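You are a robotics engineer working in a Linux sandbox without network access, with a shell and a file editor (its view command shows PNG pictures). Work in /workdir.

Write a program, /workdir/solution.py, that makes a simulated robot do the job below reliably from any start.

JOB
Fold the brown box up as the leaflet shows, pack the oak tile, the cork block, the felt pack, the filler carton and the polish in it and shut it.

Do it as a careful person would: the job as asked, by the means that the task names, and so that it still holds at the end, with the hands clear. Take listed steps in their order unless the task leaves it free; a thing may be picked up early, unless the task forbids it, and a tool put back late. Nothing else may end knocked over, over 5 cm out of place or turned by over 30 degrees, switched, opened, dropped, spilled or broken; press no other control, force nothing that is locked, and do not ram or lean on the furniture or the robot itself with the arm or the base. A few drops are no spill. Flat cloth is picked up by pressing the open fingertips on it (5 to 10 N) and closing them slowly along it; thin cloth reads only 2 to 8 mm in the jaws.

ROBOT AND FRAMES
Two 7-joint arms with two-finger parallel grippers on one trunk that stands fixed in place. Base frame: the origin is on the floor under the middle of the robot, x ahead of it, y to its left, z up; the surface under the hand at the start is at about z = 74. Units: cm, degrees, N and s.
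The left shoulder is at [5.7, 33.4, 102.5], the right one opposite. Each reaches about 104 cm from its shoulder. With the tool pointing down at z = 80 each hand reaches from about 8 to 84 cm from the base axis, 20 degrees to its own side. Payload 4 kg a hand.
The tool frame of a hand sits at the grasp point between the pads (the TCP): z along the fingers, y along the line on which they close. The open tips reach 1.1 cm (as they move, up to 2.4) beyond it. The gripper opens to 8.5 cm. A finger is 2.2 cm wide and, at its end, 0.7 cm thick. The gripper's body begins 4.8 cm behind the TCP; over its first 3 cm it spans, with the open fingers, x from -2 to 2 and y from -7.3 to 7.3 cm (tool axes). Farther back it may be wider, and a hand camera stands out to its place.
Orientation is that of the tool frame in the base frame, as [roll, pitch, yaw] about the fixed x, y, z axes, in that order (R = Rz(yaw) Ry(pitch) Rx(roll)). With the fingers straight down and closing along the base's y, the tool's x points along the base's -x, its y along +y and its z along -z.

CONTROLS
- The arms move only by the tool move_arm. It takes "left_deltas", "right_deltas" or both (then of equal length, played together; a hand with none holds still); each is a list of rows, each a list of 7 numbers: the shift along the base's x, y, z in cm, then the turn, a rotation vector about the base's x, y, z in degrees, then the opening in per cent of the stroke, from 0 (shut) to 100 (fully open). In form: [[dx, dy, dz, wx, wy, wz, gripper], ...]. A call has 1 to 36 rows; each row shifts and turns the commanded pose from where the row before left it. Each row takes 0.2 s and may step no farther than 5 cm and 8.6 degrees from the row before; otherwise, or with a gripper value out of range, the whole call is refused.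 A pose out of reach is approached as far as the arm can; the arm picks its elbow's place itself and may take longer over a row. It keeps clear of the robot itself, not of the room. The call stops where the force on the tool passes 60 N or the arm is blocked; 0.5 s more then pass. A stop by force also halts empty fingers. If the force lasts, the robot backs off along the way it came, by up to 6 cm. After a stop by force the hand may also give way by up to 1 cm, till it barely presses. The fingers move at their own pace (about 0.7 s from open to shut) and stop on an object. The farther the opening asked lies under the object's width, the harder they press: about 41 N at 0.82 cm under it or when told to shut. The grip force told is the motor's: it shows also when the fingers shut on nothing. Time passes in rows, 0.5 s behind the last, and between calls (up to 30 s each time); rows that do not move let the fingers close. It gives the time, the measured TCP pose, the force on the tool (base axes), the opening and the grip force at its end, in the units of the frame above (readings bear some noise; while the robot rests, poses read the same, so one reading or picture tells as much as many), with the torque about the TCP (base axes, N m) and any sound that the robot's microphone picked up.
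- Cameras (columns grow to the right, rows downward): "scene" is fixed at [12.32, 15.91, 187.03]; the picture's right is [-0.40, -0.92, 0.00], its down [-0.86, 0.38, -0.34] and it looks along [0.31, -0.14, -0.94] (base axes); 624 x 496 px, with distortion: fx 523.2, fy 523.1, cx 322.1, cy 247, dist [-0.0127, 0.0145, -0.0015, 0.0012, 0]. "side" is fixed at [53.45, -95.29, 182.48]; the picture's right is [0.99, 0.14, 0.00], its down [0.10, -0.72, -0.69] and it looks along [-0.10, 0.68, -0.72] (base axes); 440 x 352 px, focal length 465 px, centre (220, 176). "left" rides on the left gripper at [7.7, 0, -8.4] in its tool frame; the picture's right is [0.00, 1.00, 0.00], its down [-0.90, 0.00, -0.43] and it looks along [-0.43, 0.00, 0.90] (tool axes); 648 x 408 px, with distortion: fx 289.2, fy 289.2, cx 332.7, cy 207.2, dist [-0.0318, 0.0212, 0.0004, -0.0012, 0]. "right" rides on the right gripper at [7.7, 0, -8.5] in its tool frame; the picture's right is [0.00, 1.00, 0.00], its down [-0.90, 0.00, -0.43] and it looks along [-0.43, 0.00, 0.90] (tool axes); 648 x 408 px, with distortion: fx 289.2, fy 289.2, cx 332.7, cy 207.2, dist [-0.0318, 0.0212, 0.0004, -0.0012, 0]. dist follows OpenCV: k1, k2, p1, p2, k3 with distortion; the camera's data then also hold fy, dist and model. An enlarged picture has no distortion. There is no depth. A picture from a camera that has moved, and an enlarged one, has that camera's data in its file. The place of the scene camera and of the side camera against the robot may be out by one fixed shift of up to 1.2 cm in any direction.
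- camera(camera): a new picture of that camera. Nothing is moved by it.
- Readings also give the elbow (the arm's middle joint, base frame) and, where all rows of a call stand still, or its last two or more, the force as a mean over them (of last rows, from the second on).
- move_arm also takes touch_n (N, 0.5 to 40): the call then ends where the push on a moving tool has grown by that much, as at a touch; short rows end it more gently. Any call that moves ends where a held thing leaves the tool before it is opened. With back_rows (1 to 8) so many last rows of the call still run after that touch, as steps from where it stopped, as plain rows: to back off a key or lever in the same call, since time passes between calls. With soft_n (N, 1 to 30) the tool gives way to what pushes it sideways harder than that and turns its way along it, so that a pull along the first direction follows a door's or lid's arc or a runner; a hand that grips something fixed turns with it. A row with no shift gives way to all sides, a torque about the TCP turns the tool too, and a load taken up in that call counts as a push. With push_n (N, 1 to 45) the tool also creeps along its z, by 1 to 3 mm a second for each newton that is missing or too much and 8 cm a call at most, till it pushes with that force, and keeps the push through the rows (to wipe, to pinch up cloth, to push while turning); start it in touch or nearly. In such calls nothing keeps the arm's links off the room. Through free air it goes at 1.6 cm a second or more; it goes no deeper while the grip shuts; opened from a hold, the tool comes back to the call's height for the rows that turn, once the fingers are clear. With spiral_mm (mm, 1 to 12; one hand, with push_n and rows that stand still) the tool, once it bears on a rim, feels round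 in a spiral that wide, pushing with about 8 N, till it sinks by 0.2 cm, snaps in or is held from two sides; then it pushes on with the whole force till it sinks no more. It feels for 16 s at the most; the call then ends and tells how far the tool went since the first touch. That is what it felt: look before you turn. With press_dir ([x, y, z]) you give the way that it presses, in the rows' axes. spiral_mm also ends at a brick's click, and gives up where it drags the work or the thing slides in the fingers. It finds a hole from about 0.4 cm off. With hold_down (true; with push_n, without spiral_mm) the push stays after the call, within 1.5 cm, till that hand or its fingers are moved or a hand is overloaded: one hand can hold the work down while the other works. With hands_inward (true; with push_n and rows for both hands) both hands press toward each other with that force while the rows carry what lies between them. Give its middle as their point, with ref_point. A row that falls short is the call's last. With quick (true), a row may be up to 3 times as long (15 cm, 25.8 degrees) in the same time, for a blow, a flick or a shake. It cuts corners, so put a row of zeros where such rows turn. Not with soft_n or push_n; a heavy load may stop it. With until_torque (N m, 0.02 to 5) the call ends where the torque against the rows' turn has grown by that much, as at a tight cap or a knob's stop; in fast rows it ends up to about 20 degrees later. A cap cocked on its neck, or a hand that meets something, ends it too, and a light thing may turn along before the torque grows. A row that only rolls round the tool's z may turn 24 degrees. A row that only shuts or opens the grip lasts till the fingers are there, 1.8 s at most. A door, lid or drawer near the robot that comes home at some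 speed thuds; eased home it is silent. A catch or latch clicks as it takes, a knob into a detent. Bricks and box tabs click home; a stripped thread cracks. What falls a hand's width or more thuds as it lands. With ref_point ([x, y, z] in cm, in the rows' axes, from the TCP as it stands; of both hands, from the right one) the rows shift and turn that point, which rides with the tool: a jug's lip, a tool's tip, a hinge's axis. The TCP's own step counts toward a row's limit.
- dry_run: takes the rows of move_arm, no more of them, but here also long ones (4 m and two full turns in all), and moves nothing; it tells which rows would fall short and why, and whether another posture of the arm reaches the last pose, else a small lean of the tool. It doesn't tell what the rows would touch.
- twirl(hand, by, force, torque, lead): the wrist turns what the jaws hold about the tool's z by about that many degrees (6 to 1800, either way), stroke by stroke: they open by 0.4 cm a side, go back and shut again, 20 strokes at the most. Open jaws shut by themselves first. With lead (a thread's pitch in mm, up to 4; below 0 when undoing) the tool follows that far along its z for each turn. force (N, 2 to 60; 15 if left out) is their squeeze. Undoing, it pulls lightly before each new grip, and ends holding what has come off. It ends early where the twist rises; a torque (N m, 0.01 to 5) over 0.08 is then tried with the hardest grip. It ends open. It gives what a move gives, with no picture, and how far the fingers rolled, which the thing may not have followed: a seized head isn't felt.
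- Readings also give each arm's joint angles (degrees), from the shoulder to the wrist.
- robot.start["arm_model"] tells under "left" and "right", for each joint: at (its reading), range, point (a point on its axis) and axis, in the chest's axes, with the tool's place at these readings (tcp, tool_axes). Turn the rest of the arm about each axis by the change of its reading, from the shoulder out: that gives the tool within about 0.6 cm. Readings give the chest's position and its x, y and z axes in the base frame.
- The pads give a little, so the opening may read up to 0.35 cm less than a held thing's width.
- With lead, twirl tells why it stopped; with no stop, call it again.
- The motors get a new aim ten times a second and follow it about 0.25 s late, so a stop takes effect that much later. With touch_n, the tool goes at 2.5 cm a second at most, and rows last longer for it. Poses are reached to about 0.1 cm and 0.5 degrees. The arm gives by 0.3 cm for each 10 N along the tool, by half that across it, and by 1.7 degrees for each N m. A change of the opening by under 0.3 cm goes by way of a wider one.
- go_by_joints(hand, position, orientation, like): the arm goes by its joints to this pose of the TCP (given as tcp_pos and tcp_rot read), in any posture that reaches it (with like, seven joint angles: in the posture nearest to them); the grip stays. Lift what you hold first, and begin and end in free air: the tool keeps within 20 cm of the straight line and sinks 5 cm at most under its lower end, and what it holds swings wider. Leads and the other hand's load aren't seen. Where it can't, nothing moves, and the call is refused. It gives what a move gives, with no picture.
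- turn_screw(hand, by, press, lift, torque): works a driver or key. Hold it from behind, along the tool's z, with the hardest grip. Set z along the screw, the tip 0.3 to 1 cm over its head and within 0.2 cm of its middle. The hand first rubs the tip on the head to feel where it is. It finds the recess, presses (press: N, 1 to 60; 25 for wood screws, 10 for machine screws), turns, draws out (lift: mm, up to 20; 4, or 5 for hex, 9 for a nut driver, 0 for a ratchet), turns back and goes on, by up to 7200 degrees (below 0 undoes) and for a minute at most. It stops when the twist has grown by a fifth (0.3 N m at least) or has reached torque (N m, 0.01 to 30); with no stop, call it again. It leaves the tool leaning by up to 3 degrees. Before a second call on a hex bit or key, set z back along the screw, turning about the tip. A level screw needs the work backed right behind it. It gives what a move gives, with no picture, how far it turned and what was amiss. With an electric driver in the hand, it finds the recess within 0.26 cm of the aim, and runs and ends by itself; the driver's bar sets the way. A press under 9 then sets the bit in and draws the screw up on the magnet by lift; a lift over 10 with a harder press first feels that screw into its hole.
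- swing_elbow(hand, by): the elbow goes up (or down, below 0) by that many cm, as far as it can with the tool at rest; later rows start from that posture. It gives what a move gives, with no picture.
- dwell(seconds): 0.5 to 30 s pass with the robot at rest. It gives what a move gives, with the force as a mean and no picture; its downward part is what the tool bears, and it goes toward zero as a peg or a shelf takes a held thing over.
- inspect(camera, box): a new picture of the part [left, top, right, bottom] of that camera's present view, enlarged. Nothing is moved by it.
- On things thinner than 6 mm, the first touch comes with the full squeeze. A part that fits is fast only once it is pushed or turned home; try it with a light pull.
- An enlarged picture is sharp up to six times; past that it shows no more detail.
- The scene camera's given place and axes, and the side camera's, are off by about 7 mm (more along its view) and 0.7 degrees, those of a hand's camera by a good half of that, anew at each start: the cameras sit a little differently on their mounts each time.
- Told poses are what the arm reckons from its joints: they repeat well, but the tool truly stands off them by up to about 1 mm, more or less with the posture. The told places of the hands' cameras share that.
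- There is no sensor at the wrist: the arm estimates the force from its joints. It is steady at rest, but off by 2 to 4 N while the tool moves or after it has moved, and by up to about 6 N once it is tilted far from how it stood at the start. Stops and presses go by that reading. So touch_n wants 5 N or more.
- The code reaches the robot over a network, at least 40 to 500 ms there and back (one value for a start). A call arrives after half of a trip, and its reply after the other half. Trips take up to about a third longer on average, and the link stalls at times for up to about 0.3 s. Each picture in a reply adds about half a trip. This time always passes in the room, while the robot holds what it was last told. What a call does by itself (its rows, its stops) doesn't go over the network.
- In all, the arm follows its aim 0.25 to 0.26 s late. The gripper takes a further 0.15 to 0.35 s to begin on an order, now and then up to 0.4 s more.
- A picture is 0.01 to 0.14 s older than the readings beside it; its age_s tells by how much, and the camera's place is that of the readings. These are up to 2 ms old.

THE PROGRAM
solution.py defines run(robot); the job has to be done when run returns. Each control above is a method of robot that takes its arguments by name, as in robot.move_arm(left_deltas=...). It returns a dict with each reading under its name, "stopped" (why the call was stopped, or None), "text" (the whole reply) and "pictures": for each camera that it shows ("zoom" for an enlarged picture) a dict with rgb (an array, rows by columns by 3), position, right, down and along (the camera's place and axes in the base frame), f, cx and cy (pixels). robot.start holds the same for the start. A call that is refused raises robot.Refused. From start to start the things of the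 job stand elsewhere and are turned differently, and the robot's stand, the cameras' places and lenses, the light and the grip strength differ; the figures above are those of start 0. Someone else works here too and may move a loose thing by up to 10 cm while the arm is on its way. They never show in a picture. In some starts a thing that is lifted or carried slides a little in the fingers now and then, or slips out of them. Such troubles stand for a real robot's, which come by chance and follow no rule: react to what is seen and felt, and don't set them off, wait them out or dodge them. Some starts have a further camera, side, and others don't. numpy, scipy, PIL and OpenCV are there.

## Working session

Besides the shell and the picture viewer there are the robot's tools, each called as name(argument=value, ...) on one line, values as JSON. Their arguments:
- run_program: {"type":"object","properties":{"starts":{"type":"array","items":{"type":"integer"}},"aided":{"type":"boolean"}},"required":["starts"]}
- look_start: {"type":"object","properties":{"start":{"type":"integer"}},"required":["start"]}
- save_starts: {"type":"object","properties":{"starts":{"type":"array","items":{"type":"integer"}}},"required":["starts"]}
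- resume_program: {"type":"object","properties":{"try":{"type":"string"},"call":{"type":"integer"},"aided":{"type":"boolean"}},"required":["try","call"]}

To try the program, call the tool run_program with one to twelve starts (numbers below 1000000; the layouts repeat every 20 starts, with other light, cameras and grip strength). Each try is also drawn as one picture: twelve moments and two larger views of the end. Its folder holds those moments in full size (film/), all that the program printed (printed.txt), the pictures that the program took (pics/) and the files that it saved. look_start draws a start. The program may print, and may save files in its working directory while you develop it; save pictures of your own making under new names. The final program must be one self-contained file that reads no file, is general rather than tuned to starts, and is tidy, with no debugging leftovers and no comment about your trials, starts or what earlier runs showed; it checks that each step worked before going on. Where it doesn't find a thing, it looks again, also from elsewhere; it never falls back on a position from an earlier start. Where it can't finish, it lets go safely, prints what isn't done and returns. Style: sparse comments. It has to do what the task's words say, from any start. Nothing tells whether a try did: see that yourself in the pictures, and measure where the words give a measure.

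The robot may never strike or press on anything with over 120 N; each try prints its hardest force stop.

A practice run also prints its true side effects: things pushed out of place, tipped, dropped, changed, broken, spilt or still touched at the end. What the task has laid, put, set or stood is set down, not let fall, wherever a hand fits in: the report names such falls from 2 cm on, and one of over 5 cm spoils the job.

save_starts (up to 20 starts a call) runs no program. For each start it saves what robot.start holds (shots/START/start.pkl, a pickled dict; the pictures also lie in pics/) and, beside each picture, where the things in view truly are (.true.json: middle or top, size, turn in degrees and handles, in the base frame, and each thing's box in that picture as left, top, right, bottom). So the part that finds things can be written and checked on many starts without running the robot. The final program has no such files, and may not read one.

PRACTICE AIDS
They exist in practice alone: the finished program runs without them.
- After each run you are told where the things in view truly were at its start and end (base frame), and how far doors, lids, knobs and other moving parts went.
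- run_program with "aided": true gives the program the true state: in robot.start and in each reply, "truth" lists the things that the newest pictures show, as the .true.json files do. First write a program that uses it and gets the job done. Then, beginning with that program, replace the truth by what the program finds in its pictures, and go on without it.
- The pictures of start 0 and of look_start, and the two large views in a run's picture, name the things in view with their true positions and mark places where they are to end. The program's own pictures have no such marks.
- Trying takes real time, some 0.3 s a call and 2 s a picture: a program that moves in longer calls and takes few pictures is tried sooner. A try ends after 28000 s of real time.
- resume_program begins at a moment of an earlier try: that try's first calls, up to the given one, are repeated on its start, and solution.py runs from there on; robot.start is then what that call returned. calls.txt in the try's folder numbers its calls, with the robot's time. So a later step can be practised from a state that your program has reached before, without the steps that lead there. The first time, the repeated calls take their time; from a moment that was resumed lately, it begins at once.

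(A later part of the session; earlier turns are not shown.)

run_program(starts=[64,67,1011,1002,1005,1009,1013,1016], aided=true)

```text
start 64: the program ran to its end; ended at 1092 s after 536 calls; force stops 0; side effects: none; picture: runs/059_start64/film.png
truly, at the start (base frame, cm): brown box middle [55.8, -6.0, 74.1], turned -26.0 degrees; oak tile middle [43.6, 18.3, 74.9], turned 84.0 degrees; brown box inside top [55.9, -5.9, 74.3], turned -26.0 degrees; cork block middle [53.4, 37.4, 74.9], turned 115.0 degrees; felt pack middle [45.6, -49.2, 74.9], turned -32.0 degrees; filler carton middle [54.7, -48.2, 74.8], turned -94.0 degrees; polish middle [43.9, -38.6, 74.9], turned 126.0 degrees; brown box left back ear middle [50.2, 11.2, 74.1], turned to 0.0 degrees (shut 90.0, open 0.0); brown box back wall middle [61.6, 5.8, 74.1], turned to -0.0 degrees (shut 90.0, open 0.0); brown box left side middle [44.5, -0.5, 74.1], turned to 0.0 degrees (shut 90.0, open 0.0); brown box left lid wing middle [56.8, 22.5, 74.1], turned to 0.0 degrees (shut 90.0, open 0.0); brown box lid middle [67.1, 17.1, 74.1], turned to 0.0 degrees (shut 90.0, open 0.0); brown box right back ear middle [72.9, 0.2, 74.1], turned to 0.0 degrees (shut 90.0, open 0.0); brown box right lid wing middle [77.7, 12.3, 74.1], turned to 0.0 degrees (shut 90.0, open 0.0); brown box right side middle [67.2, -11.6, 74.1], turned to 0.0 degrees (shut 90.0, open 0.0); brown box right front ear middle [61.3, -23.5, 74.1], turned to -0.0 degrees (shut 90.0, open 0.0)
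truly, at the end (base frame, cm): brown box middle [55.7, -6.5, 74.1], turned -25.0 degrees; oak tile middle [52.3, -0.8, 75.2], turned 67.0 degrees; brown box inside top [55.8, -6.3, 74.3], turned -25.0 degrees; cork block middle [54.3, -9.4, 75.2], turned 66.0 degrees; felt pack middle [49.4, -7.0, 75.2], turned -25.0 degrees; filler carton middle [61.3, -4.0, 75.1], turned 156.0 degrees; polish middle [59.4, -11.6, 75.2], turned -117.0 degrees; brown box wall top middle [51.4, -15.9, 79.0], turned to 91.6 degrees (shut 90.0, open 0.0); brown box lid flap middle [51.8, -15.1, 76.8], turned to 86.6 degrees (shut 90.0, open 0.0); brown box inner wall middle [51.6, -15.5, 76.6], turned to 87.5 degrees (shut 90.0, open 0.0); brown box front wall middle [51.3, -16.2, 76.6], turned to 89.4 degrees (shut 90.0, open 0.0); brown box lid middle [56.0, -5.8, 79.0], turned to 93.1 degrees (shut 90.0, open 0.0); brown box left front ear middle [44.9, -12.9, 76.5], turned to 89.6 degrees (shut 90.0, open 0.0); brown box right front ear middle [57.9, -18.9, 76.5], turned to 89.6 degrees (shut 90.0, open 0.0); brown box back wall middle [60.2, 3.3, 76.6], turned to 87.5 degrees (shut 90.0, open 0.0); brown box left lid wing middle [47.1, -2.1, 77.0], turned to 90.6 degrees (shut 90.0, open 0.0)
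truly, parts that move: brown box left back ear turns from 90 (shut) to 0 (open) degrees: 0 at the start, -75.2 to 164.4 on the way, 89.5 at the end; brown box back wall turns from 90 (shut) to 0 (open) degrees: -0 at the start, -0.2 to 90.6 on the way, 87.5 at the end; brown box left side turns from 90 (shut) to 0 (open) degrees: 0 at the start, 0 to 159.9 on the way, 91.5 at the end; brown box left lid wing turns from 90 (shut) to 0 (open) degrees: 0 at the start, 0 to 154.1 on the way, 90.6 at the end; brown box lid turns from 90 (shut) to 0 (open) degrees: 0 at the start, -1.7 to 93.1 on the way, 93.1 at the end; brown box right back ear turns from 90 (shut) to 0 (open) degrees: 0 at the start, -75.5 to 158.4 on the way, 89.7 at the end; brown box right lid wing turns from 90 (shut) to 0 (open) degrees: 0 at the start, 0 to 158.8 on the way, 93.2 at the end; brown box right side turns from 90 (shut) to 0 (open) degrees: 0 at the start, 0 to 160 on the way, 91.2 at the end
DROP #211 oak  [-16.9,13.6,0.9] tilt 0
Could not pack the oak tile: x
DROP #255 cork [-2.2,8.1,3.6] tilt 84
Could not pack the cork block: x
Could not pack the cork block: it is not squarely and alone between the fingers
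Could not pack the felt pack: it is not squarely and alone between the fingers
DROP #352 felt [-3.2,-16.7,0.9] tilt 0
Could not pack the felt pack: x
DROP #394 fill [12.1,-22.5,0.8] tilt 0
Could not pack the filler carton: x
Could not pack the polish: it has slipped from the fingers
Could not pack the polish: it has slipped from the fingers
DROP #472 poli [4.1,-29.6,0.9] tilt 0
Could not pack the polish: x
PACKED [-1,-0.5,1.2] [0.1,0.1,1.2] [0.1,-0.1,1.2] [-0.1,-0.1,1.1] [0,-0,1.2]
DONE #536 t1091 cpu288

start 67: the program ran to its end; ended at 773 s after 367 calls; force stops 0; side effects: kit sander was dropped, not set down; cork block was let fall 7 cm into its place; picture: runs/059_start67/film.png
truly, at the start (base frame, cm): brown box middle [42.2, 1.1, 74.1], turned 11.0 degrees; oak tile middle [40.7, 58.7, 74.9], turned -40.0 degrees; brown box inside top [42.1, 1.3, 74.3], turned 11.0 degrees; cork block middle [36.5, 48.5, 74.9], turned -25.0 degrees; felt pack middle [36.1, -34.7, 74.9], turned 145.0 degrees; filler carton middle [50.4, -32.4, 74.8], turned 16.0 degrees; polish middle [26.5, -22.9, 74.9], turned 68.0 degrees; brown box right lid wing middle [48.4, 28.9, 74.1], turned to 0.0 degrees (shut 90.0, open 0.0); brown box right back ear middle [51.9, 16.4, 74.1], turned to 0.0 degrees (shut 90.0, open 0.0); brown box lid middle [37.1, 26.3, 74.1], turned to 0.0 degrees (shut 90.0, open 0.0); brown box back wall middle [39.6, 14.0, 74.1], turned to -0.0 degrees (shut 90.0, open 0.0); brown box inner wall middle [45.8, -17.2, 74.1], turned to 0.0 degrees (shut 90.0, open 0.0); brown box wall top middle [45.3, -14.5, 74.1], turned to -0.0 degrees (shut 90.0, open 0.0); brown box front wall middle [44.7, -11.8, 74.1], turned to -0.0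 degrees (shut 90.0, open 0.0); brown box right front ear middle [57.1, -9.4, 74.1], turned to -0.0 degrees (shut 90.0, open 0.0); brown box lid flap middle [34.7, 38.2, 74.1], turned to 0.0 degrees (shut 90.0, open 0.0)
truly, at the end (base frame, cm): brown box middle [41.8, 0.2, 74.1], turned 11.0 degrees; oak tile middle [36.9, 3.4, 75.2], turned 100.0 degrees; brown box inside top [41.8, 0.4, 74.3], turned 11.0 degrees; cork block middle [41.2, 10.1, 76.1], turned -61.0 degrees; felt pack middle [36.1, -34.7, 74.9], turned 145.0 degrees; filler carton middle [50.4, -32.4, 74.8], turned 16.0 degrees; polish middle [26.5, -22.9, 74.9], turned 68.0 degrees; brown box back wall middle [39.4, 12.8, 75.3], turned to 27.0 degrees (shut 90.0, open 0.0); brown box right back ear middle [47.1, 11.8, 76.5], turned to 88.1 degrees (shut 90.0, open 0.0); brown box left back ear middle [32.7, 8.8, 76.6], turned to 93.9 degrees (shut 90.0, open 0.0); brown box lid flap middle [35.3, 34.0, 86.8], turned to 32.8 degrees (shut 90.0, open 0.0); brown box lid middle [37.3, 24.0, 80.7], turned to -1.6 degrees (shut 90.0, open 0.0); brown box right lid wing middle [46.8, 25.3, 82.6], turned to 93.4 degrees (shut 90.0, open 0.0); brown box right side middle [51.7, 2.1, 76.6], turned to 91.6 degrees (shut 90.0, open 0.0); brown box left lid wing middle [27.9, 21.7, 82.6], turned to 93.2 degrees (shut 90.0, open 0.0); brown box left side middle [31.9, -1.7, 76.6], turned to 90.5 degrees (shut 90.0, open 0.0)
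truly, parts that move: brown box right lid wing turns from 90 (shut) to 0 (open) degrees: 0 at the start, 0 to 158 on the way, 93.4 at the end; brown box right back ear turns from 90 (shut) to 0 (open) degrees: 0 at the start, -76.3 to 161.5 on the way, 88.1 at the end; brown box lid turns from 90 (shut) to 0 (open) degrees: 0 at the start, -1.6 to 0.2 on the way, -1.6 at the end; brown box back wall turns from 90 (shut) to 0 (open) degrees: -0 at the start, -0.2 to 90.6 on the way, 27 at the end; brown box inner wall turns from 90 (shut) to 0 (open) degrees: 0 at the start, -0.8 to 109.8 on the way, 93.2 at the end; brown box wall top turns from 90 (shut) to 0 (open) degrees: -0 at the start, -0 to 98.2 on the way, 86 at the end; brown box front wall turns from 90 (shut) to 0 (open) degrees: -0 at the start, -0 to 90.7 on the way, 89.4 at the end; brown box right front ear turns from 90 (shut) to 0 (open) degrees: -0 at the start, -76.3 to 162.8 on the way, 89.6 at the end
DROP #221 oak  [0.3,19.7,1.2] tilt 0
Could not pack the oak tile: x
DROP #265 cork [1.4,9.9,2.1] tilt 16
Could not pack the cork block: x
Could not pack the cork block: the fingers have met something on their way down
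Could not pack the cork block: the fingers have met something on their way down
Could not pack the cork block: the fingers have met something on their way down
Could not pack the cork block: the fingers have met something on their way down
Could not pack the cork block: the fingers have met something on their way down
Could not pack the cork block: the fingers have met something on their way down
FAILED pack the cork block

start 1011: the program ran to its end; ended at 951 s after 485 calls; force stops 0; side effects: kit crayons was dropped, not set down; filler carton was let fall 7 cm into its place; picture: runs/059_start1011/film.png
truly, at the start (base frame, cm): brown box middle [47.3, -21.2, 74.1], turned -8.0 degrees; oak tile middle [50.3, 31.3, 74.9], turned -173.0 degrees; brown box inside top [47.3, -21.0, 74.3], turned -8.0 degrees; cork block middle [40.2, 22.6, 74.9], turned 80.0 degrees; felt pack middle [41.7, -47.0, 74.9], turned -8.0 degrees; filler carton middle [48.3, -59.8, 74.8], turned -14.0 degrees; polish middle [32.1, -49.6, 74.9], turned 131.0 degrees; brown box left back ear middle [36.7, -6.4, 74.1], turned to 0.0 degrees (shut 90.0, open 0.0); brown box left lid wing middle [39.6, 6.3, 74.1], turned to 0.0 degrees (shut 90.0, open 0.0); brown box back wall middle [49.2, -8.2, 74.1], turned to -0.0 degrees (shut 90.0, open 0.0); brown box lid middle [51.0, 4.3, 74.1], turned to 0.0 degrees (shut 90.0, open 0.0); brown box inner wall middle [44.5, -39.6, 74.1], turned to 0.0 degrees (shut 90.0, open 0.0); brown box left side middle [34.8, -19.3, 74.1], turned to 0.0 degrees (shut 90.0, open 0.0); brown box wall top middle [44.9, -36.9, 74.1], turned to 0.0 degrees (shut 90.0, open 0.0); brown box front wall middle [45.3, -34.2,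 74.1], turned to -0.0 degrees (shut 90.0, open 0.0); brown box right front ear middle [57.8, -36.1, 74.1], turned to -0.0 degrees (shut 90.0, open 0.0)
truly, at the end (base frame, cm): brown box middle [44.3, -21.6, 74.1], turned -10.0 degrees; oak tile middle [40.4, -16.8, 75.2], turned -100.0 degrees; brown box inside top [44.3, -21.5, 74.3], turned -10.0 degrees; cork block middle [43.6, -25.0, 75.2], turned -100.0 degrees; felt pack middle [37.4, -23.6, 75.2], turned -100.0 degrees; filler carton middle [48.7, -17.8, 75.1], turned 170.0 degrees; polish middle [49.2, -25.7, 75.2], turned -160.0 degrees; brown box wall top middle [42.5, -31.8, 79.1], turned to 88.7 degrees (shut 90.0, open 0.0); brown box lid flap middle [42.6, -31.0, 76.8], turned to 86.6 degrees (shut 90.0, open 0.0); brown box inner wall middle [42.6, -31.4, 76.7], turned to 90.5 degrees (shut 90.0, open 0.0); brown box front wall middle [42.4, -32.1, 76.6], turned to 89.4 degrees (shut 90.0, open 0.0); brown box lid middle [44.4, -20.9, 79.0], turned to 93.1 degrees (shut 90.0, open 0.0); brown box left front ear middle [35.4, -30.5, 76.6], turned to 89.6 degrees (shut 90.0, open 0.0); brown box right front ear middle [49.6, -33.1, 76.6], turned to 89.6 degrees (shut 90.0, open 0.0); brown box back wall middle [46.2, -11.0, 76.6], turned to 87.5 degrees (shut 90.0, open 0.0); brown box left lid wing middle [34.9, -19.5, 77.0], turned to 91.8 degrees (shut 90.0, open 0.0)
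truly, parts that move: brown box left back ear turns from 90 (shut) to 0 (open) degrees: 0 at the start, -75.3 to 162.7 on the way, 92.1 at the end; brown box left lid wing turns from 90 (shut) to 0 (open) degrees: 0 at the start, 0 to 155.9 on the way, 91.8 at the end; brown box back wall turns from 90 (shut) to 0 (open) degrees: -0 at the start, -0.2 to 90.6 on the way, 87.5 at the end; brown box lid turns from 90 (shut) to 0 (open) degrees: 0 at the start, -2.1 to 93.1 on the way, 93.1 at the end; brown box inner wall turns from 90 (shut) to 0 (open) degrees: 0 at the start, -0.9 to 109.6 on the way, 90.5 at the end; brown box left side turns from 90 (shut) to 0 (open) degrees: 0 at the start, 0 to 159.9 on the way, 90.5 at the end; brown box wall top turns from 90 (shut) to 0 (open) degrees: 0 at the start, 0 to 98.3 on the way, 88.7 at the end; brown box front wall turns from 90 (shut) to 0 (open) degrees: -0 at the start, -0 to 90.8 on the way, 89.4 at the end
DROP #217 oak  [-11.2,46.3,2.3] tilt 24
Could not pack the oak tile: x
DROP #265 cork [-6.6,14,3.1] tilt 26
Could not pack the cork block: x
DROP #311 felt [-5.9,-4.7,1.2] tilt 180
Could not pack the felt pack: x
DROP #370 fill [3.9,4.4,1.1] tilt 0
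Could not pack the filler carton: x
DROP #420 poli [-5.9,-27.4,0.9] tilt 0
Could not pack the polish: x
PACKED [-0.2,-0.1,1.2] [-0,-0.1,1.2] [-0.8,-0.1,1.2] [-0.5,-0.1,1.1] [0.1,0,1.2]
DONE #485 t950 cpu241

start 1002: the program ran to its end; ended at 1029 s after 495 calls; force stops 0; side effects: none; picture: runs/059_start1002/film.png
truly, at the start (base frame, cm): brown box middle [47.2, -24.2, 74.1], turned -13.0 degrees; oak tile middle [43.1, 25.7, 74.9], turned 97.0 degrees; brown box inside top [47.2, -24.0, 74.3], turned -13.0 degrees; cork block middle [51.6, 34.6, 74.9], turned -77.0 degrees; felt pack middle [44.3, -56.7, 74.9], turned -112.0 degrees; filler carton middle [55.6, -54.3, 74.8], turned -169.0 degrees; polish middle [31.0, -56.1, 74.9], turned 108.0 degrees; brown box left back ear middle [37.8, -8.6, 74.1], turned to 0.0 degrees (shut 90.0, open 0.0); brown box left lid wing middle [41.6, 3.8, 74.1], turned to 0.0 degrees (shut 90.0, open 0.0); brown box back wall middle [50.1, -11.4, 74.1], turned to -0.0 degrees (shut 90.0, open 0.0); brown box lid middle [52.9, 0.9, 74.1], turned to 0.0 degrees (shut 90.0, open 0.0); brown box left side middle [34.9, -21.3, 74.1], turned to 0.0 degrees (shut 90.0, open 0.0); brown box lid flap middle [55.6, 12.8, 74.1], turned to 0.0 degrees (shut 90.0, open 0.0); brown box inner wall middle [43.0, -42.3, 74.1], turned to 0.0 degrees (shut 90.0, open 0.0); brown box right back ear middle [62.3, -14.2, 74.1], turned to 0.0 degrees (shut 90.0, open 0.0); brown box right lid wing middle [64.3, -1.3, 74.1], turned to 0.0 degrees (shut 90.0, open 0.0)
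truly, at the end (base frame, cm): brown box middle [46.8, -24.0, 74.1], turned -13.0 degrees; oak tile middle [43.5, -18.7, 76.5], turned 75.0 degrees; brown box inside top [46.8, -23.8, 74.3], turned -13.0 degrees; cork block middle [45.8, -27.9, 75.2], turned 76.0 degrees; felt pack middle [41.0, -26.1, 75.2], turned -14.0 degrees; filler carton middle [51.5, -20.4, 75.1], turned 166.0 degrees; polish middle [51.3, -28.4, 75.2], turned -100.0 degrees; brown box wall top middle [44.4, -34.1, 79.0], turned to 91.7 degrees (shut 90.0, open 0.0); brown box lid flap middle [44.6, -33.2, 76.7], turned to 86.2 degrees (shut 90.0, open 0.0); brown box inner wall middle [44.5, -33.7, 76.6], turned to 87.5 degrees (shut 90.0, open 0.0); brown box front wall middle [44.4, -34.4, 76.6], turned to 89.4 degrees (shut 90.0, open 0.0); brown box lid middle [46.9, -23.3, 78.9], turned to 93.5 degrees (shut 90.0, open 0.0); brown box right front ear middle [51.4, -35.7, 76.6], turned to 89.6 degrees (shut 90.0, open 0.0); brown box left front ear middle [37.4, -32.4, 76.6], turned to 89.6 degrees (shut 90.0, open 0.0); brown box back wall middle [49.2, -13.5, 76.6], turned to 87.5 degrees (shut 90.0, open 0.0); brown box right back ear middle [56.3, -15.6, 76.6], turned to 89.5 degrees (shut 90.0, open 0.0)
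truly, parts that move: brown box left back ear turns from 90 (shut) to 0 (open) degrees: 0 at the start, -75.2 to 163.7 on the way, 89.4 at the end; brown box left lid wing turns from 90 (shut) to 0 (open) degrees: 0 at the start, 0 to 156.6 on the way, 88 at the end; brown box back wall turns from 90 (shut) to 0 (open) degrees: -0 at the start, -0.2 to 90.6 on the way, 87.5 at the end; brown box lid turns from 90 (shut) to 0 (open) degrees: 0 at the start, -2.1 to 93.5 on the way, 93.5 at the end; brown box left side turns from 90 (shut) to 0 (open) degrees: 0 at the start, 0 to 159.9 on the way, 90.1 at the end; brown box lid flap turns from 90 (shut) to 0 (open) degrees: 0 at the start, 0 to 108.7 on the way, 86.2 at the end; brown box inner wall turns from 90 (shut) to 0 (open) degrees: 0 at the start, -0.8 to 104.8 on the way, 87.5 at the end; brown box right back ear turns from 90 (shut) to 0 (open) degrees: 0 at the start, -75.6 to 163 on the way, 89.5 at the end
DROP #209 oak  [-6.9,16,2.6] tilt 90
Could not pack the oak tile: x
SHORT #241 left  row 3 (row 3: joint 5, 7 at its end (1 is at the shoulder); short by 0.4 cm and 6.0 degrees) [21.0, 47.4, -23.4, 81.5, -175.0, -44.6, -175.5]
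Could not pack the oak tile: a place is out of reach
SHORT #247 left  row 3 (row 3: joint 5, 7 at its end (1 is at the shoulder); short by 1.2 cm and 1.0 degrees) [19.1, 41.0, -25.5, 76.6, -176.4, -55.9, -174.8]
Could not pack the oak tile: a place is out of reach
DROP #306 cork [-1.8,13.1,2.5] tilt 157
Could not pack the cork block: x
DROP #347 felt [0.5,-19.7,0.9] tilt 0
Could not pack the felt pack: x
DROP #389 fill [13.8,-22.1,0.8] tilt 0
Could not pack the filler carton: x
DROP #433 poli [-6.2,-29.6,0.9] tilt 0
Could not pack the polish: x
PACKED [0.1,0.4,2.5] [0,-0.6,1.2] [0.5,0,1.2] [-0.4,0.2,1.1] [-0.1,0.1,1.2]
DONE #495 t1028 cpu256

start 1005: the program ran to its end; ended at 929 s after 402 calls; force stops 0; side effects: kit box is still touched; picture: runs/059_start1005/film.png
truly, at the start (base frame, cm): brown box middle [40.1, -16.7, 74.1], turned -19.0 degrees; oak tile middle [71.5, 20.8, 74.9], turned 163.0 degrees; brown box inside top [40.2, -16.5, 74.3], turned -19.0 degrees; cork block middle [42.8, 38.4, 74.9], turned 48.0 degrees; felt pack middle [43.6, -49.9, 74.9], turned 147.0 degrees; filler carton middle [53.1, -53.1, 74.8], turned 173.0 degrees; polish middle [27.5, -43.5, 74.9], turned -50.0 degrees; brown box right front ear middle [47.8, -33.3, 74.1], turned to -0.0 degrees (shut 90.0, open 0.0); brown box right back ear middle [56.3, -8.4, 74.1], turned to 0.0 degrees (shut 90.0, open 0.0); brown box right lid wing middle [59.5, 4.2, 74.1], turned to 0.0 degrees (shut 90.0, open 0.0); brown box back wall middle [44.4, -4.3, 74.1], turned to -0.0 degrees (shut 90.0, open 0.0); brown box inner wall middle [34.1, -34.4, 74.1], turned to 0.0 degrees (shut 90.0, open 0.0); brown box wall top middle [35.0, -31.8, 74.1],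 turned to 0.0 degrees (shut 90.0, open 0.0); brown box lid middle [48.4, 7.7, 74.1], turned to 0.0 degrees (shut 90.0, open 0.0); brown box front wall middle [35.9, -29.1, 74.1], turned to -0.0 degrees (shut 90.0, open 0.0); leaflet middle [74.4, -22.2, 87.3], turned -98.0 degrees
truly, at the end (base frame, cm): brown box middle [19.4, -46.0, 74.1], turned -7.0 degrees; oak tile middle [34.6, -14.9, 74.9], turned -109.0 degrees; brown box inside top [19.5, -45.9, 74.3], turned -7.0 degrees; cork block middle [42.8, 38.4, 74.9], turned 48.0 degrees; felt pack middle [43.6, -49.9, 74.9], turned 147.0 degrees; filler carton middle [53.1, -53.1, 74.8], turned 173.0 degrees; polish middle [20.5, -59.8, 74.9], turned -1.0 degrees; brown box lid flap middle [23.7, -11.4, 85.8], turned to 32.1 degrees (shut 90.0, open 0.0); brown box wall top middle [18.2, -56.3, 79.0], turned to 94.5 degrees (shut 90.0, open 0.0); brown box right front ear middle [25.3, -57.2, 76.6], turned to 89.6 degrees (shut 90.0, open 0.0); brown box front wall middle [18.1, -56.6, 76.6], turned to 89.5 degrees (shut 90.0, open 0.0); brown box right lid wing middle [32.0, -23.4, 82.1], turned to 91.9 degrees (shut 90.0, open 0.0); brown box inner wall middle [18.2, -55.9, 76.6], turned to 84.6 degrees (shut 90.0, open 0.0); brown box lid middle [22.4, -21.8, 80.2], turned to -2.4 degrees (shut 90.0, open 0.0); brown box left front ear middle [11.1, -55.4, 76.5], turned to 89.6 degrees (shut 90.0, open 0.0); brown box left lid wing middle [12.8, -21.0, 82.1], turned to 91.7 degrees (shut 90.0, open 0.0)
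truly, parts that move: brown box right front ear turns from 90 (shut) to 0 (open) degrees: -0 at the start, -76.2 to 164.1 on the way, 89.6 at the end; brown box right back ear turns from 90 (shut) to 0 (open) degrees: 0 at the start, -76.1 to 163.8 on the way, 92.1 at the end; brown box right lid wing turns from 90 (shut) to 0 (open) degrees: 0 at the start, 0 to 157.9 on the way, 91.9 at the end; brown box back wall turns from 90 (shut) to 0 (open) degrees: -0 at the start, -0.2 to 90.6 on the way, 25.2 at the end; brown box inner wall turns from 90 (shut) to 0 (open) degrees: 0 at the start, -1.1 to 109.1 on the way, 84.6 at the end; brown box wall top turns from 90 (shut) to 0 (open) degrees: 0 at the start, 0 to 98.5 on the way, 94.5 at the end; brown box lid turns from 90 (shut) to 0 (open) degrees: 0 at the start, -2.5 to 0.2 on the way, -2.4 at the end; brown box front wall turns from 90 (shut) to 0 (open) degrees: -0 at the start, -0 to 90.8 on the way, 89.5 at the end
DROP #210 oak  [7.8,32.1,0.9] tilt 180
Could not pack the oak tile: x
Could not pack the oak tile: it is not to be seen
Could not pack the oak tile: it is not to be seen
Could not pack the oak tile: it is not to be seen
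Could not pack the oak tile: it has slipped from the fingers
Could not pack the oak tile: the box is not to be seen
Could not pack the oak tile: it is not to be seen
FAILED pack the oak tile

start 1009: the program ran to its end; ended at 989 s after 492 calls; force stops 0; side effects: felt pack was let fall 3 cm into its place; picture: runs/059_start1009/film.png
truly, at the start (base frame, cm): brown box middle [50.8, -6.3, 74.1], turned -15.0 degrees; oak tile middle [49.2, 44.8, 74.9], turned 105.0 degrees; brown box inside top [50.8, -6.1, 74.3], turned -15.0 degrees; cork block middle [58.2, 55.1, 74.9], turned -29.0 degrees; felt pack middle [67.5, -40.9, 74.9], turned -120.0 degrees; filler carton middle [63.6, -29.2, 74.8], turned -16.0 degrees; polish middle [42.4, -35.0, 74.9], turned 153.0 degrees; brown box left back ear middle [42.1, 9.6, 74.1], turned to 0.0 degrees (shut 90.0, open 0.0); brown box left lid wing middle [46.4, 21.9, 74.1], turned to 0.0 degrees (shut 90.0, open 0.0); brown box back wall middle [54.2, 6.4, 74.1], turned to -0.0 degrees (shut 90.0, open 0.0); brown box lid middle [57.5, 18.5, 74.1], turned to 0.0 degrees (shut 90.0, open 0.0); brown box left side middle [38.6, -3.0, 74.1], turned to 0.0 degrees (shut 90.0, open 0.0); brown box wall top middle [46.6, -21.7, 74.1], turned to 0.0 degrees (shut 90.0, open 0.0); brown box front wall middle [47.3, -19.0, 74.1], turned to -0.0 degrees (shut 90.0, open 0.0); brown box inner wall middle [45.9, -24.3, 74.1], turned to 0.0 degrees (shut 90.0, open 0.0); brown box left front ear middle [35.1, -15.8, 74.1], turned to -0.0 degrees (shut 90.0, open 0.0)
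truly, at the end (base frame, cm): brown box middle [48.5, -8.0, 74.1], turned -16.0 degrees; oak tile middle [44.8, -2.9, 75.2], turned -106.0 degrees; brown box inside top [48.5, -7.9, 74.3], turned -16.0 degrees; cork block middle [47.5, -11.3, 75.2], turned 74.0 degrees; felt pack middle [49.6, -17.3, 77.0], turned 160.0 degrees; filler carton middle [63.6, -29.2, 74.8], turned -16.0 degrees; polish middle [42.4, -35.0, 74.9], turned 153.0 degrees; brown box lid flap middle [57.7, 24.9, 87.2], turned to 34.4 degrees (shut 90.0, open 0.0); brown box right lid wing middle [64.1, 12.1, 82.8], turned to 93.6 degrees (shut 90.0, open 0.0); brown box lid middle [55.0, 15.2, 80.9], turned to -1.5 degrees (shut 90.0, open 0.0); brown box left lid wing middle [45.5, 17.2, 82.8], turned to 91.8 degrees (shut 90.0, open 0.0); brown box wall top middle [45.7, -18.0, 79.0], turned to 94.3 degrees (shut 90.0, open 0.0); brown box front wall middle [45.6, -18.3, 76.6], turned to 89.5 degrees (shut 90.0, open 0.0); brown box inner wall middle [45.8, -17.6, 76.6], turned to 84.9 degrees (shut 90.0, open 0.0); brown box left front ear middle [38.7, -16.0, 76.6], turned to 89.6 degrees (shut 90.0, open 0.0); brown box right front ear middle [52.6, -19.9, 76.6], turned to 89.6 degrees (shut 90.0, open 0.0)
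truly, parts that move: brown box left back ear turns from 90 (shut) to 0 (open) degrees: 0 at the start, -74.9 to 163.6 on the way, 92.2 at the end; brown box left lid wing turns from 90 (shut) to 0 (open) degrees: 0 at the start, 0 to 155.4 on the way, 91.8 at the end; brown box back wall turns from 90 (shut) to 0 (open) degrees: -0 at the start, -0.2 to 90.6 on the way, 27.8 at the end; brown box lid turns from 90 (shut) to 0 (open) degrees: 0 at the start, -1.5 to 0.2 on the way, -1.5 at the end; brown box left side turns from 90 (shut) to 0 (open) degrees: 0 at the start, 0 to 159.8 on the way, 90.4 at the end; brown box wall top turns from 90 (shut) to 0 (open) degrees: 0 at the start, 0 to 98 on the way, 94.3 at the end; brown box front wall turns from 90 (shut) to 0 (open) degrees: -0 at the start, -0 to 90.7 on the way, 89.5 at the end; brown box inner wall turns from 90 (shut) to 0 (open) degrees: 0 at the start, -1.6 to 109.5 on the way, 84.9 at the end
DROP #213 oak  [-19.6,28.8,0.9] tilt 180
Could not pack the oak tile: x
DROP #256 cork [4.5,0.8,1.2] tilt 180
Could not pack the cork block: x
DROP #321 felt [3.7,-8.6,3] tilt 90
Could not pack the felt pack: x
Could not pack the felt pack: it is not to be seen
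Could not pack the felt pack: it is not to be seen
Could not pack the felt pack: it is not to be seen
Could not pack the felt pack: it is not to be seen
Could not pack the felt pack: it is not to be seen
Could not pack the felt pack: it is not to be seen
FAILED pack the felt pack

start 1013: the program ran to its end; ended at 1102 s after 590 calls; force stops 0; side effects: kit wax was dropped, not set down; polish was let fall 6 cm into its place; picture: runs/059_start1013/film.png
truly, at the start (base frame, cm): brown box middle [56.8, -22.0, 74.1], turned -23.0 degrees; oak tile middle [78.6, 31.0, 74.9], turned -145.0 degrees; brown box inside top [56.9, -21.8, 74.3], turned -23.0 degrees; cork block middle [50.7, 23.3, 74.9], turned -89.0 degrees; felt pack middle [53.1, -52.0, 74.9], turned 128.0 degrees; filler carton middle [77.1, -52.7, 74.8], turned -96.0 degrees; polish middle [42.9, -43.3, 74.9], turned -112.0 degrees; brown box inner wall middle [49.6, -39.2, 74.1], turned to 0.0 degrees (shut 90.0, open 0.0); brown box wall top middle [50.7, -36.6, 74.1], turned to 0.0 degrees (shut 90.0, open 0.0); brown box front wall middle [51.7, -34.1, 74.1], turned to -0.0 degrees (shut 90.0, open 0.0); brown box left front ear middle [40.1, -29.3, 74.1], turned to -0.0 degrees (shut 90.0, open 0.0); brown box left back ear middle [50.2, -5.0, 74.1], turned to 0.0 degrees (shut 90.0, open 0.0); brown box right front ear middle [63.3, -39.0, 74.1], turned to -0.0 degrees (shut 90.0, open 0.0); brown box left lid wing middle [56.1, 6.6, 74.1], turned to 0.0 degrees (shut 90.0, open 0.0); brown box left side middle [45.2, -17.1, 74.1], turned to 0.0 degrees (shut 90.0, open 0.0); brown box right side middle [68.4, -26.8, 74.1], turned to 0.0 degrees (shut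 90.0, open 0.0)
truly, at the end (base frame, cm): brown box middle [56.3, -22.1, 74.1], turned -23.0 degrees; oak tile middle [54.2, -16.7, 75.2], turned 65.0 degrees; brown box inside top [56.4, -21.9, 74.3], turned -23.0 degrees; cork block middle [54.9, -25.5, 75.2], turned 66.0 degrees; felt pack middle [50.7, -23.2, 75.2], turned 157.0 degrees; filler carton middle [61.6, -19.6, 76.0], turned 156.0 degrees; polish middle [52.8, -36.5, 76.7], turned -27.0 degrees; brown box lid flap middle [69.7, 8.8, 88.2], turned to 34.0 degrees (shut 90.0, open 0.0); brown box left front ear middle [45.6, -28.7, 76.6], turned to 89.6 degrees (shut 90.0, open 0.0); brown box wall top middle [52.2, -31.6, 79.0], turned to 94.6 degrees (shut 90.0, open 0.0); brown box front wall middle [52.1, -31.9, 76.6], turned to 89.5 degrees (shut 90.0, open 0.0); brown box inner wall middle [52.4, -31.2, 76.6], turned to 84.6 degrees (shut 90.0, open 0.0); brown box left lid wing middle [56.7, 3.0, 83.4], turned to 92.7 degrees (shut 90.0, open 0.0); brown box left side middle [47.0, -18.0, 76.6], turned to 90.1 degrees (shut 90.0, open 0.0); brown box right front ear middle [58.9, -34.4, 76.6], turned to 89.6 degrees (shut 90.0, open 0.0); brown box lid middle [65.8, -0.2, 81.5], turned to -1.4 degrees (shut 90.0, open 0.0)
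truly, parts that move: brown box inner wall turns from 90 (shut) to 0 (open) degrees: 0 at the start, -0.6 to 108.7 on the way, 84.6 at the end; brown box wall top turns from 90 (shut) to 0 (open) degrees: 0 at the start, 0 to 98.4 on the way, 94.6 at the end; brown box front wall turns from 90 (shut) to 0 (open) degrees: -0 at the start, -0 to 90.7 on the way, 89.5 at the end; brown box left front ear turns from 90 (shut) to 0 (open) degrees: -0 at the start, -74.7 to 160.7 on the way, 89.6 at the end; brown box left back ear turns from 90 (shut) to 0 (open) degrees: 0 at the start, -74.6 to 165.9 on the way, 93.6 at the end; brown box right front ear turns from 90 (shut) to 0 (open) degrees: -0 at the start, -76.5 to 162.7 on the way, 89.6 at the end; brown box left lid wing turns from 90 (shut) to 0 (open) degrees: 0 at the start, 0 to 156.9 on the way, 92.7 at the end; brown box left side turns from 90 (shut) to 0 (open) degrees: 0 at the start, 0 to 159.7 on the way, 90.1 at the end
DROP #213 oak  [-3.1,14.3,1.5] tilt 4
Could not pack the oak tile: x
DROP #258 cork [-3.5,0.3,2.5] tilt 20
Could not pack the cork block: x
DROP #300 felt [6.3,-24.2,0.9] tilt 0
Could not pack the felt pack: x
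Could not pack the felt pack: it is not in its place
DROP #384 fill [25.2,-19.7,0.8] tilt 0
Could not pack the filler carton: x
DROP #427 poli [2.6,-14.5,2.7] tilt 98
Could not pack the polish: x
Could not pack the polish: it is not to be seen
Could not pack the polish: it is not to be seen
Could not pack the polish: it is not to be seen
Could not pack the polish: it is not to be seen
Could not pack the polish: it is not to be seen
Could not pack the polish: it is not to be seen
FAILED pack the polish

start 1016: the program ran to its end; ended at 941 s after 479 calls; force stops 0; side effects: kit oak was dropped, not set down; oak tile was let fall 7 cm into its place; picture: runs/059_start1016/film.png
truly, at the start (base frame, cm): brown box middle [53.4, -2.4, 74.1], turned -5.0 degrees; oak tile middle [73.3, 39.2, 74.9], turned -7.0 degrees; brown box inside top [53.4, -2.3, 74.3], turned -5.0 degrees; cork block middle [47.5, 43.9, 74.9], turned 37.0 degrees; felt pack middle [62.5, -35.9, 74.9], turned 33.0 degrees; filler carton middle [45.6, -31.6, 74.8], turned -125.0 degrees; polish middle [51.7, -44.0, 74.9], turned 120.0 degrees; brown box inner wall middle [51.7, -21.0, 74.1], turned to 0.0 degrees (shut 90.0, open 0.0); brown box wall top middle [52.0, -18.3, 74.1], turned to 0.0 degrees (shut 90.0, open 0.0); brown box front wall middle [52.2, -15.5, 74.1], turned to -0.0 degrees (shut 90.0, open 0.0); brown box left front ear middle [39.7, -14.5, 74.1], turned to -0.0 degrees (shut 90.0, open 0.0); brown box left back ear middle [42.0, 11.7, 74.1], turned to 0.0 degrees (shut 90.0, open 0.0); brown box back wall middle [54.6, 10.6, 74.1], turned to -0.0 degrees (shut 90.0, open 0.0); brown box right front ear middle [64.8, -16.8, 74.1],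 turned to -0.0 degrees (shut 90.0, open 0.0); brown box left side middle [40.8, -1.3, 74.1], turned to 0.0 degrees (shut 90.0, open 0.0); brown box left lid wing middle [44.1, 24.6, 74.1], turned to 0.0 degrees (shut 90.0, open 0.0)
truly, at the end (base frame, cm): brown box middle [50.9, -2.4, 74.1], turned -4.0 degrees; oak tile middle [46.7, 1.9, 75.2], turned -94.0 degrees; brown box inside top [51.0, -2.2, 74.3], turned -4.0 degrees; cork block middle [50.6, -5.4, 75.2], turned 85.0 degrees; filler carton middle [54.9, 1.7, 75.8], turned 176.0 degrees; polish middle [55.6, -6.0, 75.2], turned 42.0 degrees; brown box wall top middle [50.2, -12.7, 79.0], turned to 91.1 degrees (shut 90.0, open 0.0); brown box lid flap middle [50.3, -11.9, 76.8], turned to 86.4 degrees (shut 90.0, open 0.0); brown box inner wall middle [50.3, -12.3, 76.6], turned to 88.0 degrees (shut 90.0, open 0.0); brown box front wall middle [50.2, -13.0, 76.6], turned to 89.4 degrees (shut 90.0, open 0.0); brown box lid middle [51.0, -1.7, 78.9], turned to 93.3 degrees (shut 90.0, open 0.0); brown box left front ear middle [43.1, -12.2, 76.5], turned to 89.6 degrees (shut 90.0, open 0.0); brown box right front ear middle [57.4, -13.2, 76.6], turned to 89.6 degrees (shut 90.0, open 0.0); brown box back wall middle [51.7, 8.4, 76.6], turned to 87.5 degrees (shut 90.0, open 0.0); brown box left lid wing middle [41.4, -1.3, 77.0], turned to 92.1 degrees (shut 90.0, open 0.0); brown box right lid wing middle [60.5, -2.6, 77.0], turned to 93.8 degrees (shut 90.0, open 0.0)
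truly, parts that move: brown box inner wall turns from 90 (shut) to 0 (open) degrees: 0 at the start, -0.3 to 110.3 on the way, 88 at the end; brown box wall top turns from 90 (shut) to 0 (open) degrees: 0 at the start, 0 to 92.7 on the way, 91.1 at the end; brown box front wall turns from 90 (shut) to 0 (open) degrees: -0 at the start, -0 to 90.5 on the way, 89.4 at the end; brown box left front ear turns from 90 (shut) to 0 (open) degrees: -0 at the start, -75.4 to 165.2 on the way, 89.6 at the end; brown box left back ear turns from 90 (shut) to 0 (open) degrees: 0 at the start, -75.3 to 164.4 on the way, 89.5 at the end; brown box back wall turns from 90 (shut) to 0 (open) degrees: -0 at the start, -0.2 to 90.6 on the way, 87.5 at the end; brown box right front ear turns from 90 (shut) to 0 (open) degrees: -0 at the start, -76.4 to 161.9 on the way, 89.6 at the end; brown box left side turns from 90 (shut) to 0 (open) degrees: 0 at the start, 0 to 159.9 on the way, 91.6 at the end
DROP #227 oak  [-2.2,7.1,1.2] tilt 0
Could not pack the oak tile: x
DROP #272 cork [-3.1,22.7,5.3] tilt 17
Could not pack the cork block: x
DROP #314 felt [8.8,-24.9,0.9] tilt 0
Could not pack the felt pack: x
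DROP #356 fill [1.5,-13.5,1.5] tilt 90
Could not pack the filler carton: x
DROP #415 poli [4.3,-28.9,0.9] tilt 0
Could not pack the polish: x
PACKED [-0.1,-0.1,1.2] [-0.1,0.4,1.2] [-0.5,-0.1,1.2] [-0.4,-0.1,1.8] [-0.6,-0.1,1.2]
DONE #479 t940 cpu253
```

```bash
cd /workdir; sed -n '/== 16/,/== 17/p' runs/059_start1011/log.txt | cut -c1-170 | head -40; echo; sed -n '/== 13/,/== 14/p' runs/059_start1016/log.txt | sed -n '/DROP/,$p' | cut -c1-170 | head -30
```

```text
== 16 pack the filler carton #358 t714
 plan r c2 [10.4,-37.1,6.2]A(-4;-0,-0) sw32 r1.0 + l c2 [0,30,18]A(-90;-0,-0) sw32 r6.1 gap10.4
 plan r c2 [10.4,-37.1,6.2]A(-4;-0,-0) sw32 r1.0 + l c2 [0,30,18]A(-90;-0,-0) sw32 r6.1 gap10.4
 #359 t721 travel l:[-0.1,30.1,18] F[0,-0,0] r:[10.4,-37.2,6.2] F[-2,2,2] w5.25/0 box[0,-0.1,-0.1,0] 
 look #362 err[-0,0.1,0] wt=95/85 iw=85/94 lid=1/-2 flap=29/33 Nbe=96/92
 #363 t725 pick_up r:[10.9,-37,2.7] F[-2,-0,1] w5.25/0 
 #364 t726 pick_up r:[10.8,-37.1,0.3] F[-1,1,2] w5.25/0 
 #365 t728 pick_up r:[10.8,-37.1,0.3] F[-2,-0,2] w2.99/33 
 #366 t731 rise r:[10.8,-37.1,8.9] F[-1,3,2] w2.99/33 
DROP #370 fill [3.9,4.4,1.1] tilt 0
 #370 t738 travel l:[-0.1,30,18] F[0,-1,0] r:[4.1,4.5,7.5] F[-2,-1,3] w4.00/0 
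TROUBLE #370 x
 #371 t739 let_go r:[4.2,4.5,10.6] F[-3,1,2] w2.29/0 
 #372 t740 let_go l:[-0.1,30.1,21.1] F[0,-2,0] 
 look #375 err[0.2,-0,0.4] wt=95/85 iw=85/94 lid=1/-2 flap=28/33 Nbe=96/92 oak[0.7,0.1,2.2] no-pol
 plan l c6 [0,22,18]A(-90;-0,-0) sw32 r9.0 + r c3 [0,-10,18]A(90;-0,-0) sw32 r9.0 gap11.4
 #376 t747 travel l:[0.1,22,18] F[-1,-1,0] r:[0,-10,18] F[-2,2,3] box[-0.2,-0,-0.4,0] 
 elbow right 61->32.0 q[-49,49,-92,108,50,79,25]
 look #380 err[-0,0.1,-0] wt=95/85 iw=85/94 flap=29/33 Nbe=96/92 no-pol
 plan l c5 [4.1,4.5,6.6]A(180;-9,-0) sw32 r1.0 + r c3 [0,-18,18]A(90;-0,-0) sw32 r9.0 gap6.9
 plan l c5 [4.1,4.5,6.6]A(180;-9,-0) sw32 r1.0 + r c3 [0,-18,18]A(90;-0,-0) sw32 r9.0 gap6.9
 #381 t762 travel l:[4.2,4.4,6.6] F[0,0,2] w5.15/0 r:[-0,-18,18] F[-3,1,2] box[0,-0.1,0,0] 
 elbow left 48->32.0 q[33,64,-52,59,56,72,110]
 MOVED #385 err[-0.1,0.2,-0.1] wt=95/85 iw=85/94 flap=29/33 Nbe=96/92 oak[1.8,1.3,-89.8] fil@[4,4.3,1.1]t0e[-0,0.1,0.1]y0[1.9,-2.5,0.4]h1.7 no-pol no-fel
 plan l c2 [3.7,4.2,6.6]A(-179;-3,-2) sw32 r1.0 + r c2 [0,-18,18]A(90;-0,-0) sw32 r9.0 gap6.1
 #386 t769 rise l:[4.1,4.3,9] F[1,-0,1] w5.15/0 
 #387 t771 travel l:[3.7,4.2,6.6] F[0,-0,0] w5.15/0 r:[0,-18.1,18] F[-1,1,2] 
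 look #390 err[-0,0.1,0] wt=95/85 iw=85/94 flap=29/33 Nbe=96/92 oak[1.9,-0.1,1.5] fil@[4,4.3,1.1]t0e[-0.2,0.1,0.2]y-0[0.1,-1.1,0.5]h1.7
 #391 t777 pick_up l:[3.7,4.3,3.3] F[1,-1,1] w5.15/0 
 #392 t778 pick_up l:[3.7,4.4,0.7] F[-1,-1,-1] w5.15/0 
 #393 t780 pick_up l:[3.7,4.3,0.7] F[-1,-1,0] w2.99/33 
 #394 t783 rise l:[3.7,4.4,8.9] F[-0,-3,-0] w2.99/33 
 #395 t788 travel l:[4.3,4.5,7.4] F[2,-0,-0] w2.99/33 r:[-0.1,-18.1,18] F[-1,0,1] 
 elbow left 8->32.0 q[47,60,-6,46,6,74,-42]
 MOVED #399 err[-0,0.1,0.1] wt=95/85 iw=85/94 flap=29/33 Nbe=96/92
 slid [0.3,0,0] true [-0.2,-0,-0.2] tilt 1
 #400 t795 put_in l:[3.9,4.5,3.5] F[1,-1,-0] w2.99/34 
STOP #401 stopped in row 9 (left hand): the force on the tool changed by as much as was asked; the commanded pose now lies on the row's line, as far along as th
 #401 t797 put_in l:[4,4.5,0.8] F[-1,-0,3] w2.99/33 
 #402 t799 put_in l:[4,4.5,0.8] F[0,0,0] w3.69/0 

DROP #227 oak  [-2.2,7.1,1.2] tilt 0
 #227 t477 travel l:[-3.7,5.3,7.3] F[0,1,-0] w5.40/0 r:[-0.1,-18.1,18] F[0,-1,0] 
TROUBLE #227 x
 #228 t479 let_go l:[-3.7,5.3,10.4] F[0,2,0] w3.72/0 
 #229 t480 let_go r:[-0,-18,21] F[0,-2,-2] 
 look #232 err[-0.1,-0.1,0.2] wt=95/91 iw=85/88 cor[-0.1,-0.5,-0.1]
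 plan l c1 [0,22,18]A(-90;-0,-0) sw32 r9.0 + r c6 [0,-10,18]A(90;-0,-0) sw32 r9.0 gap11.4
 #233 t486 travel l:[0,22,18.1] F[-0,-1,2] r:[0,-10,17.9] F[-0,-1,1] 
 elbow left 50->32.0 q[-20,47,-70,86,45,78,41]
 look #237 err[-0.1,-0.1,0.1] wt=95/91 iw=85/88 cor[-0.1,-0.5,-0.1]
 plan l c24 [-2.2,7.1,6.4]A(-158;9,4) sw32 r0.3 + r c10 [-6,-18,18]A(90;-0,-0) sw32 r9.0 gap7.0
 plan l c24 [-2.2,7.1,6.4]A(-158;9,4) sw32 r0.3 + r c10 [-6,-18,18]A(90;-0,-0) sw32 r9.0 gap7.0
 #238 t502 travel l:[-2.2,7.1,6.4] F[0,0,2] w6.64/0 r:[-6,-17.9,18] F[-0,-1,-1] 
 elbow left 54->32.0 q[-1,62,-63,80,46,72,98]
 look #242 err[-0.1,-0.1,0.2] wt=95/91 iw=85/88 cor[-0.1,-0.5,-0.1] oak@[-2.2,7.1,1.2]t0e[-0,-0,-0.1]y0[-2.3,0.8,0.2]h1.8
 #243 t514 pick_up l:[-2.2,7.2,3] F[-1,1,0] w6.64/0 
 #244 t515 pick_up l:[-2.3,7.1,0.4] F[0,0,2] w6.64/0 
 #245 t517 pick_up l:[-2.3,7.1,0.4] F[1,-0,1] w4.44/22 
 #246 t519 rise l:[-2.2,7.2,9] F[-1,1,-0] w4.44/22 
 #247 t524 travel l:[-4.3,4.2,7.5] F[-1,2,-1] w4.44/21 r:[-6.1,-18,18] F[-1,-0,-1] 
 elbow left -4->32.0 q[46,36,9,99,-0,38,-36]
 look #252 err[-0.1,-0.1,0.4] wt=95/91 iw=85/88 cor[-0.1,-0.5,-0.1]
 slid [0.2,0,0] true [0.1,-0.1,0.1] tilt 3
 #253 t533 put_in l:[-4.6,4.1,3.6] F[-2,1,2] w4.44/22 box[0.1,0.1,-0.4,0] 
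 #254 t536 put_in l:[-4.5,4,0.5] F[-0,0,4] w4.44/21 
 #255 t537 put_in l:[-4.6,4,0.5] F[-0,1,-1] w5.12/0 
 #256 t538 put_in l:[-5,4.1,3.5] F[1,-0,-1] w5.12/0 
 #257 t540 rise l:[-5,4,11.9] F[-2,3,0] w5.12/0 
 look #260 err[-0,-0.1,0.4] wt=95/91 iw=85/88 cor[-0.1,-0.5,-0.1]
== 14 pack the cork block #260 t540
```

```bash
cd /workdir && for f in runs/0[45]*/log.txt; do sed -n '/== 13/,$p' $f | grep -A1 "left the tool" | grep -v "^STOP\|^--" | sed "s|^|${f:5:13}|" | cut -c1-130; done
```

```text
041_start30/l #301 t563 travel l:[-3.4,35.1,18] F[2,-1,-3] w3.66/0 r:[0.1,-18.2,18] F[-0,-1,-0] 
041_start30/lTROUBLE #301 stopped in row 9 (left hand): the held thing left the tool; the commanded pose is now the measured one
041_start30/l #302 t565 let_go l:[-3.4,35.4,21] F[1,0,-1] w3.66/0 
046_start16/l #353 t583 travel l:[0,22.1,18] F[2,0,-1] r:[4.7,-24.7,8.3] F[-0,-0,-0] w4.64/0 
058_start64/l #232 t484 travel l:[-17.1,13.3,9] F[-1,-0,-0] w3.68/0 r:[-6,-18,18] F[-0,0,-1] 
058_start67/l #242 t488 rise l:[1.3,18.6,9] F[-0,1,2] w3.66/0 box[-1.4,0.2,-7.7,25] bw=26 
058_start67/l #365 t697 pick_up l:[1.5,7,2.3] F[-2,1,2] w3.40/1 
059_start1005 #342 t796 rise l:[8.6,36.2,9] F[1,2,-1] w3.67/0 box[-0,-0.2,1.2,0] flap=32 
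059_start64/l #433 t901 rise r:[3,-34.4,9] F[1,0,-2] w4.64/0 
059_start64/l #451 t936 rise r:[3,-34.3,9] F[0,-0,-1] w4.64/0 
```

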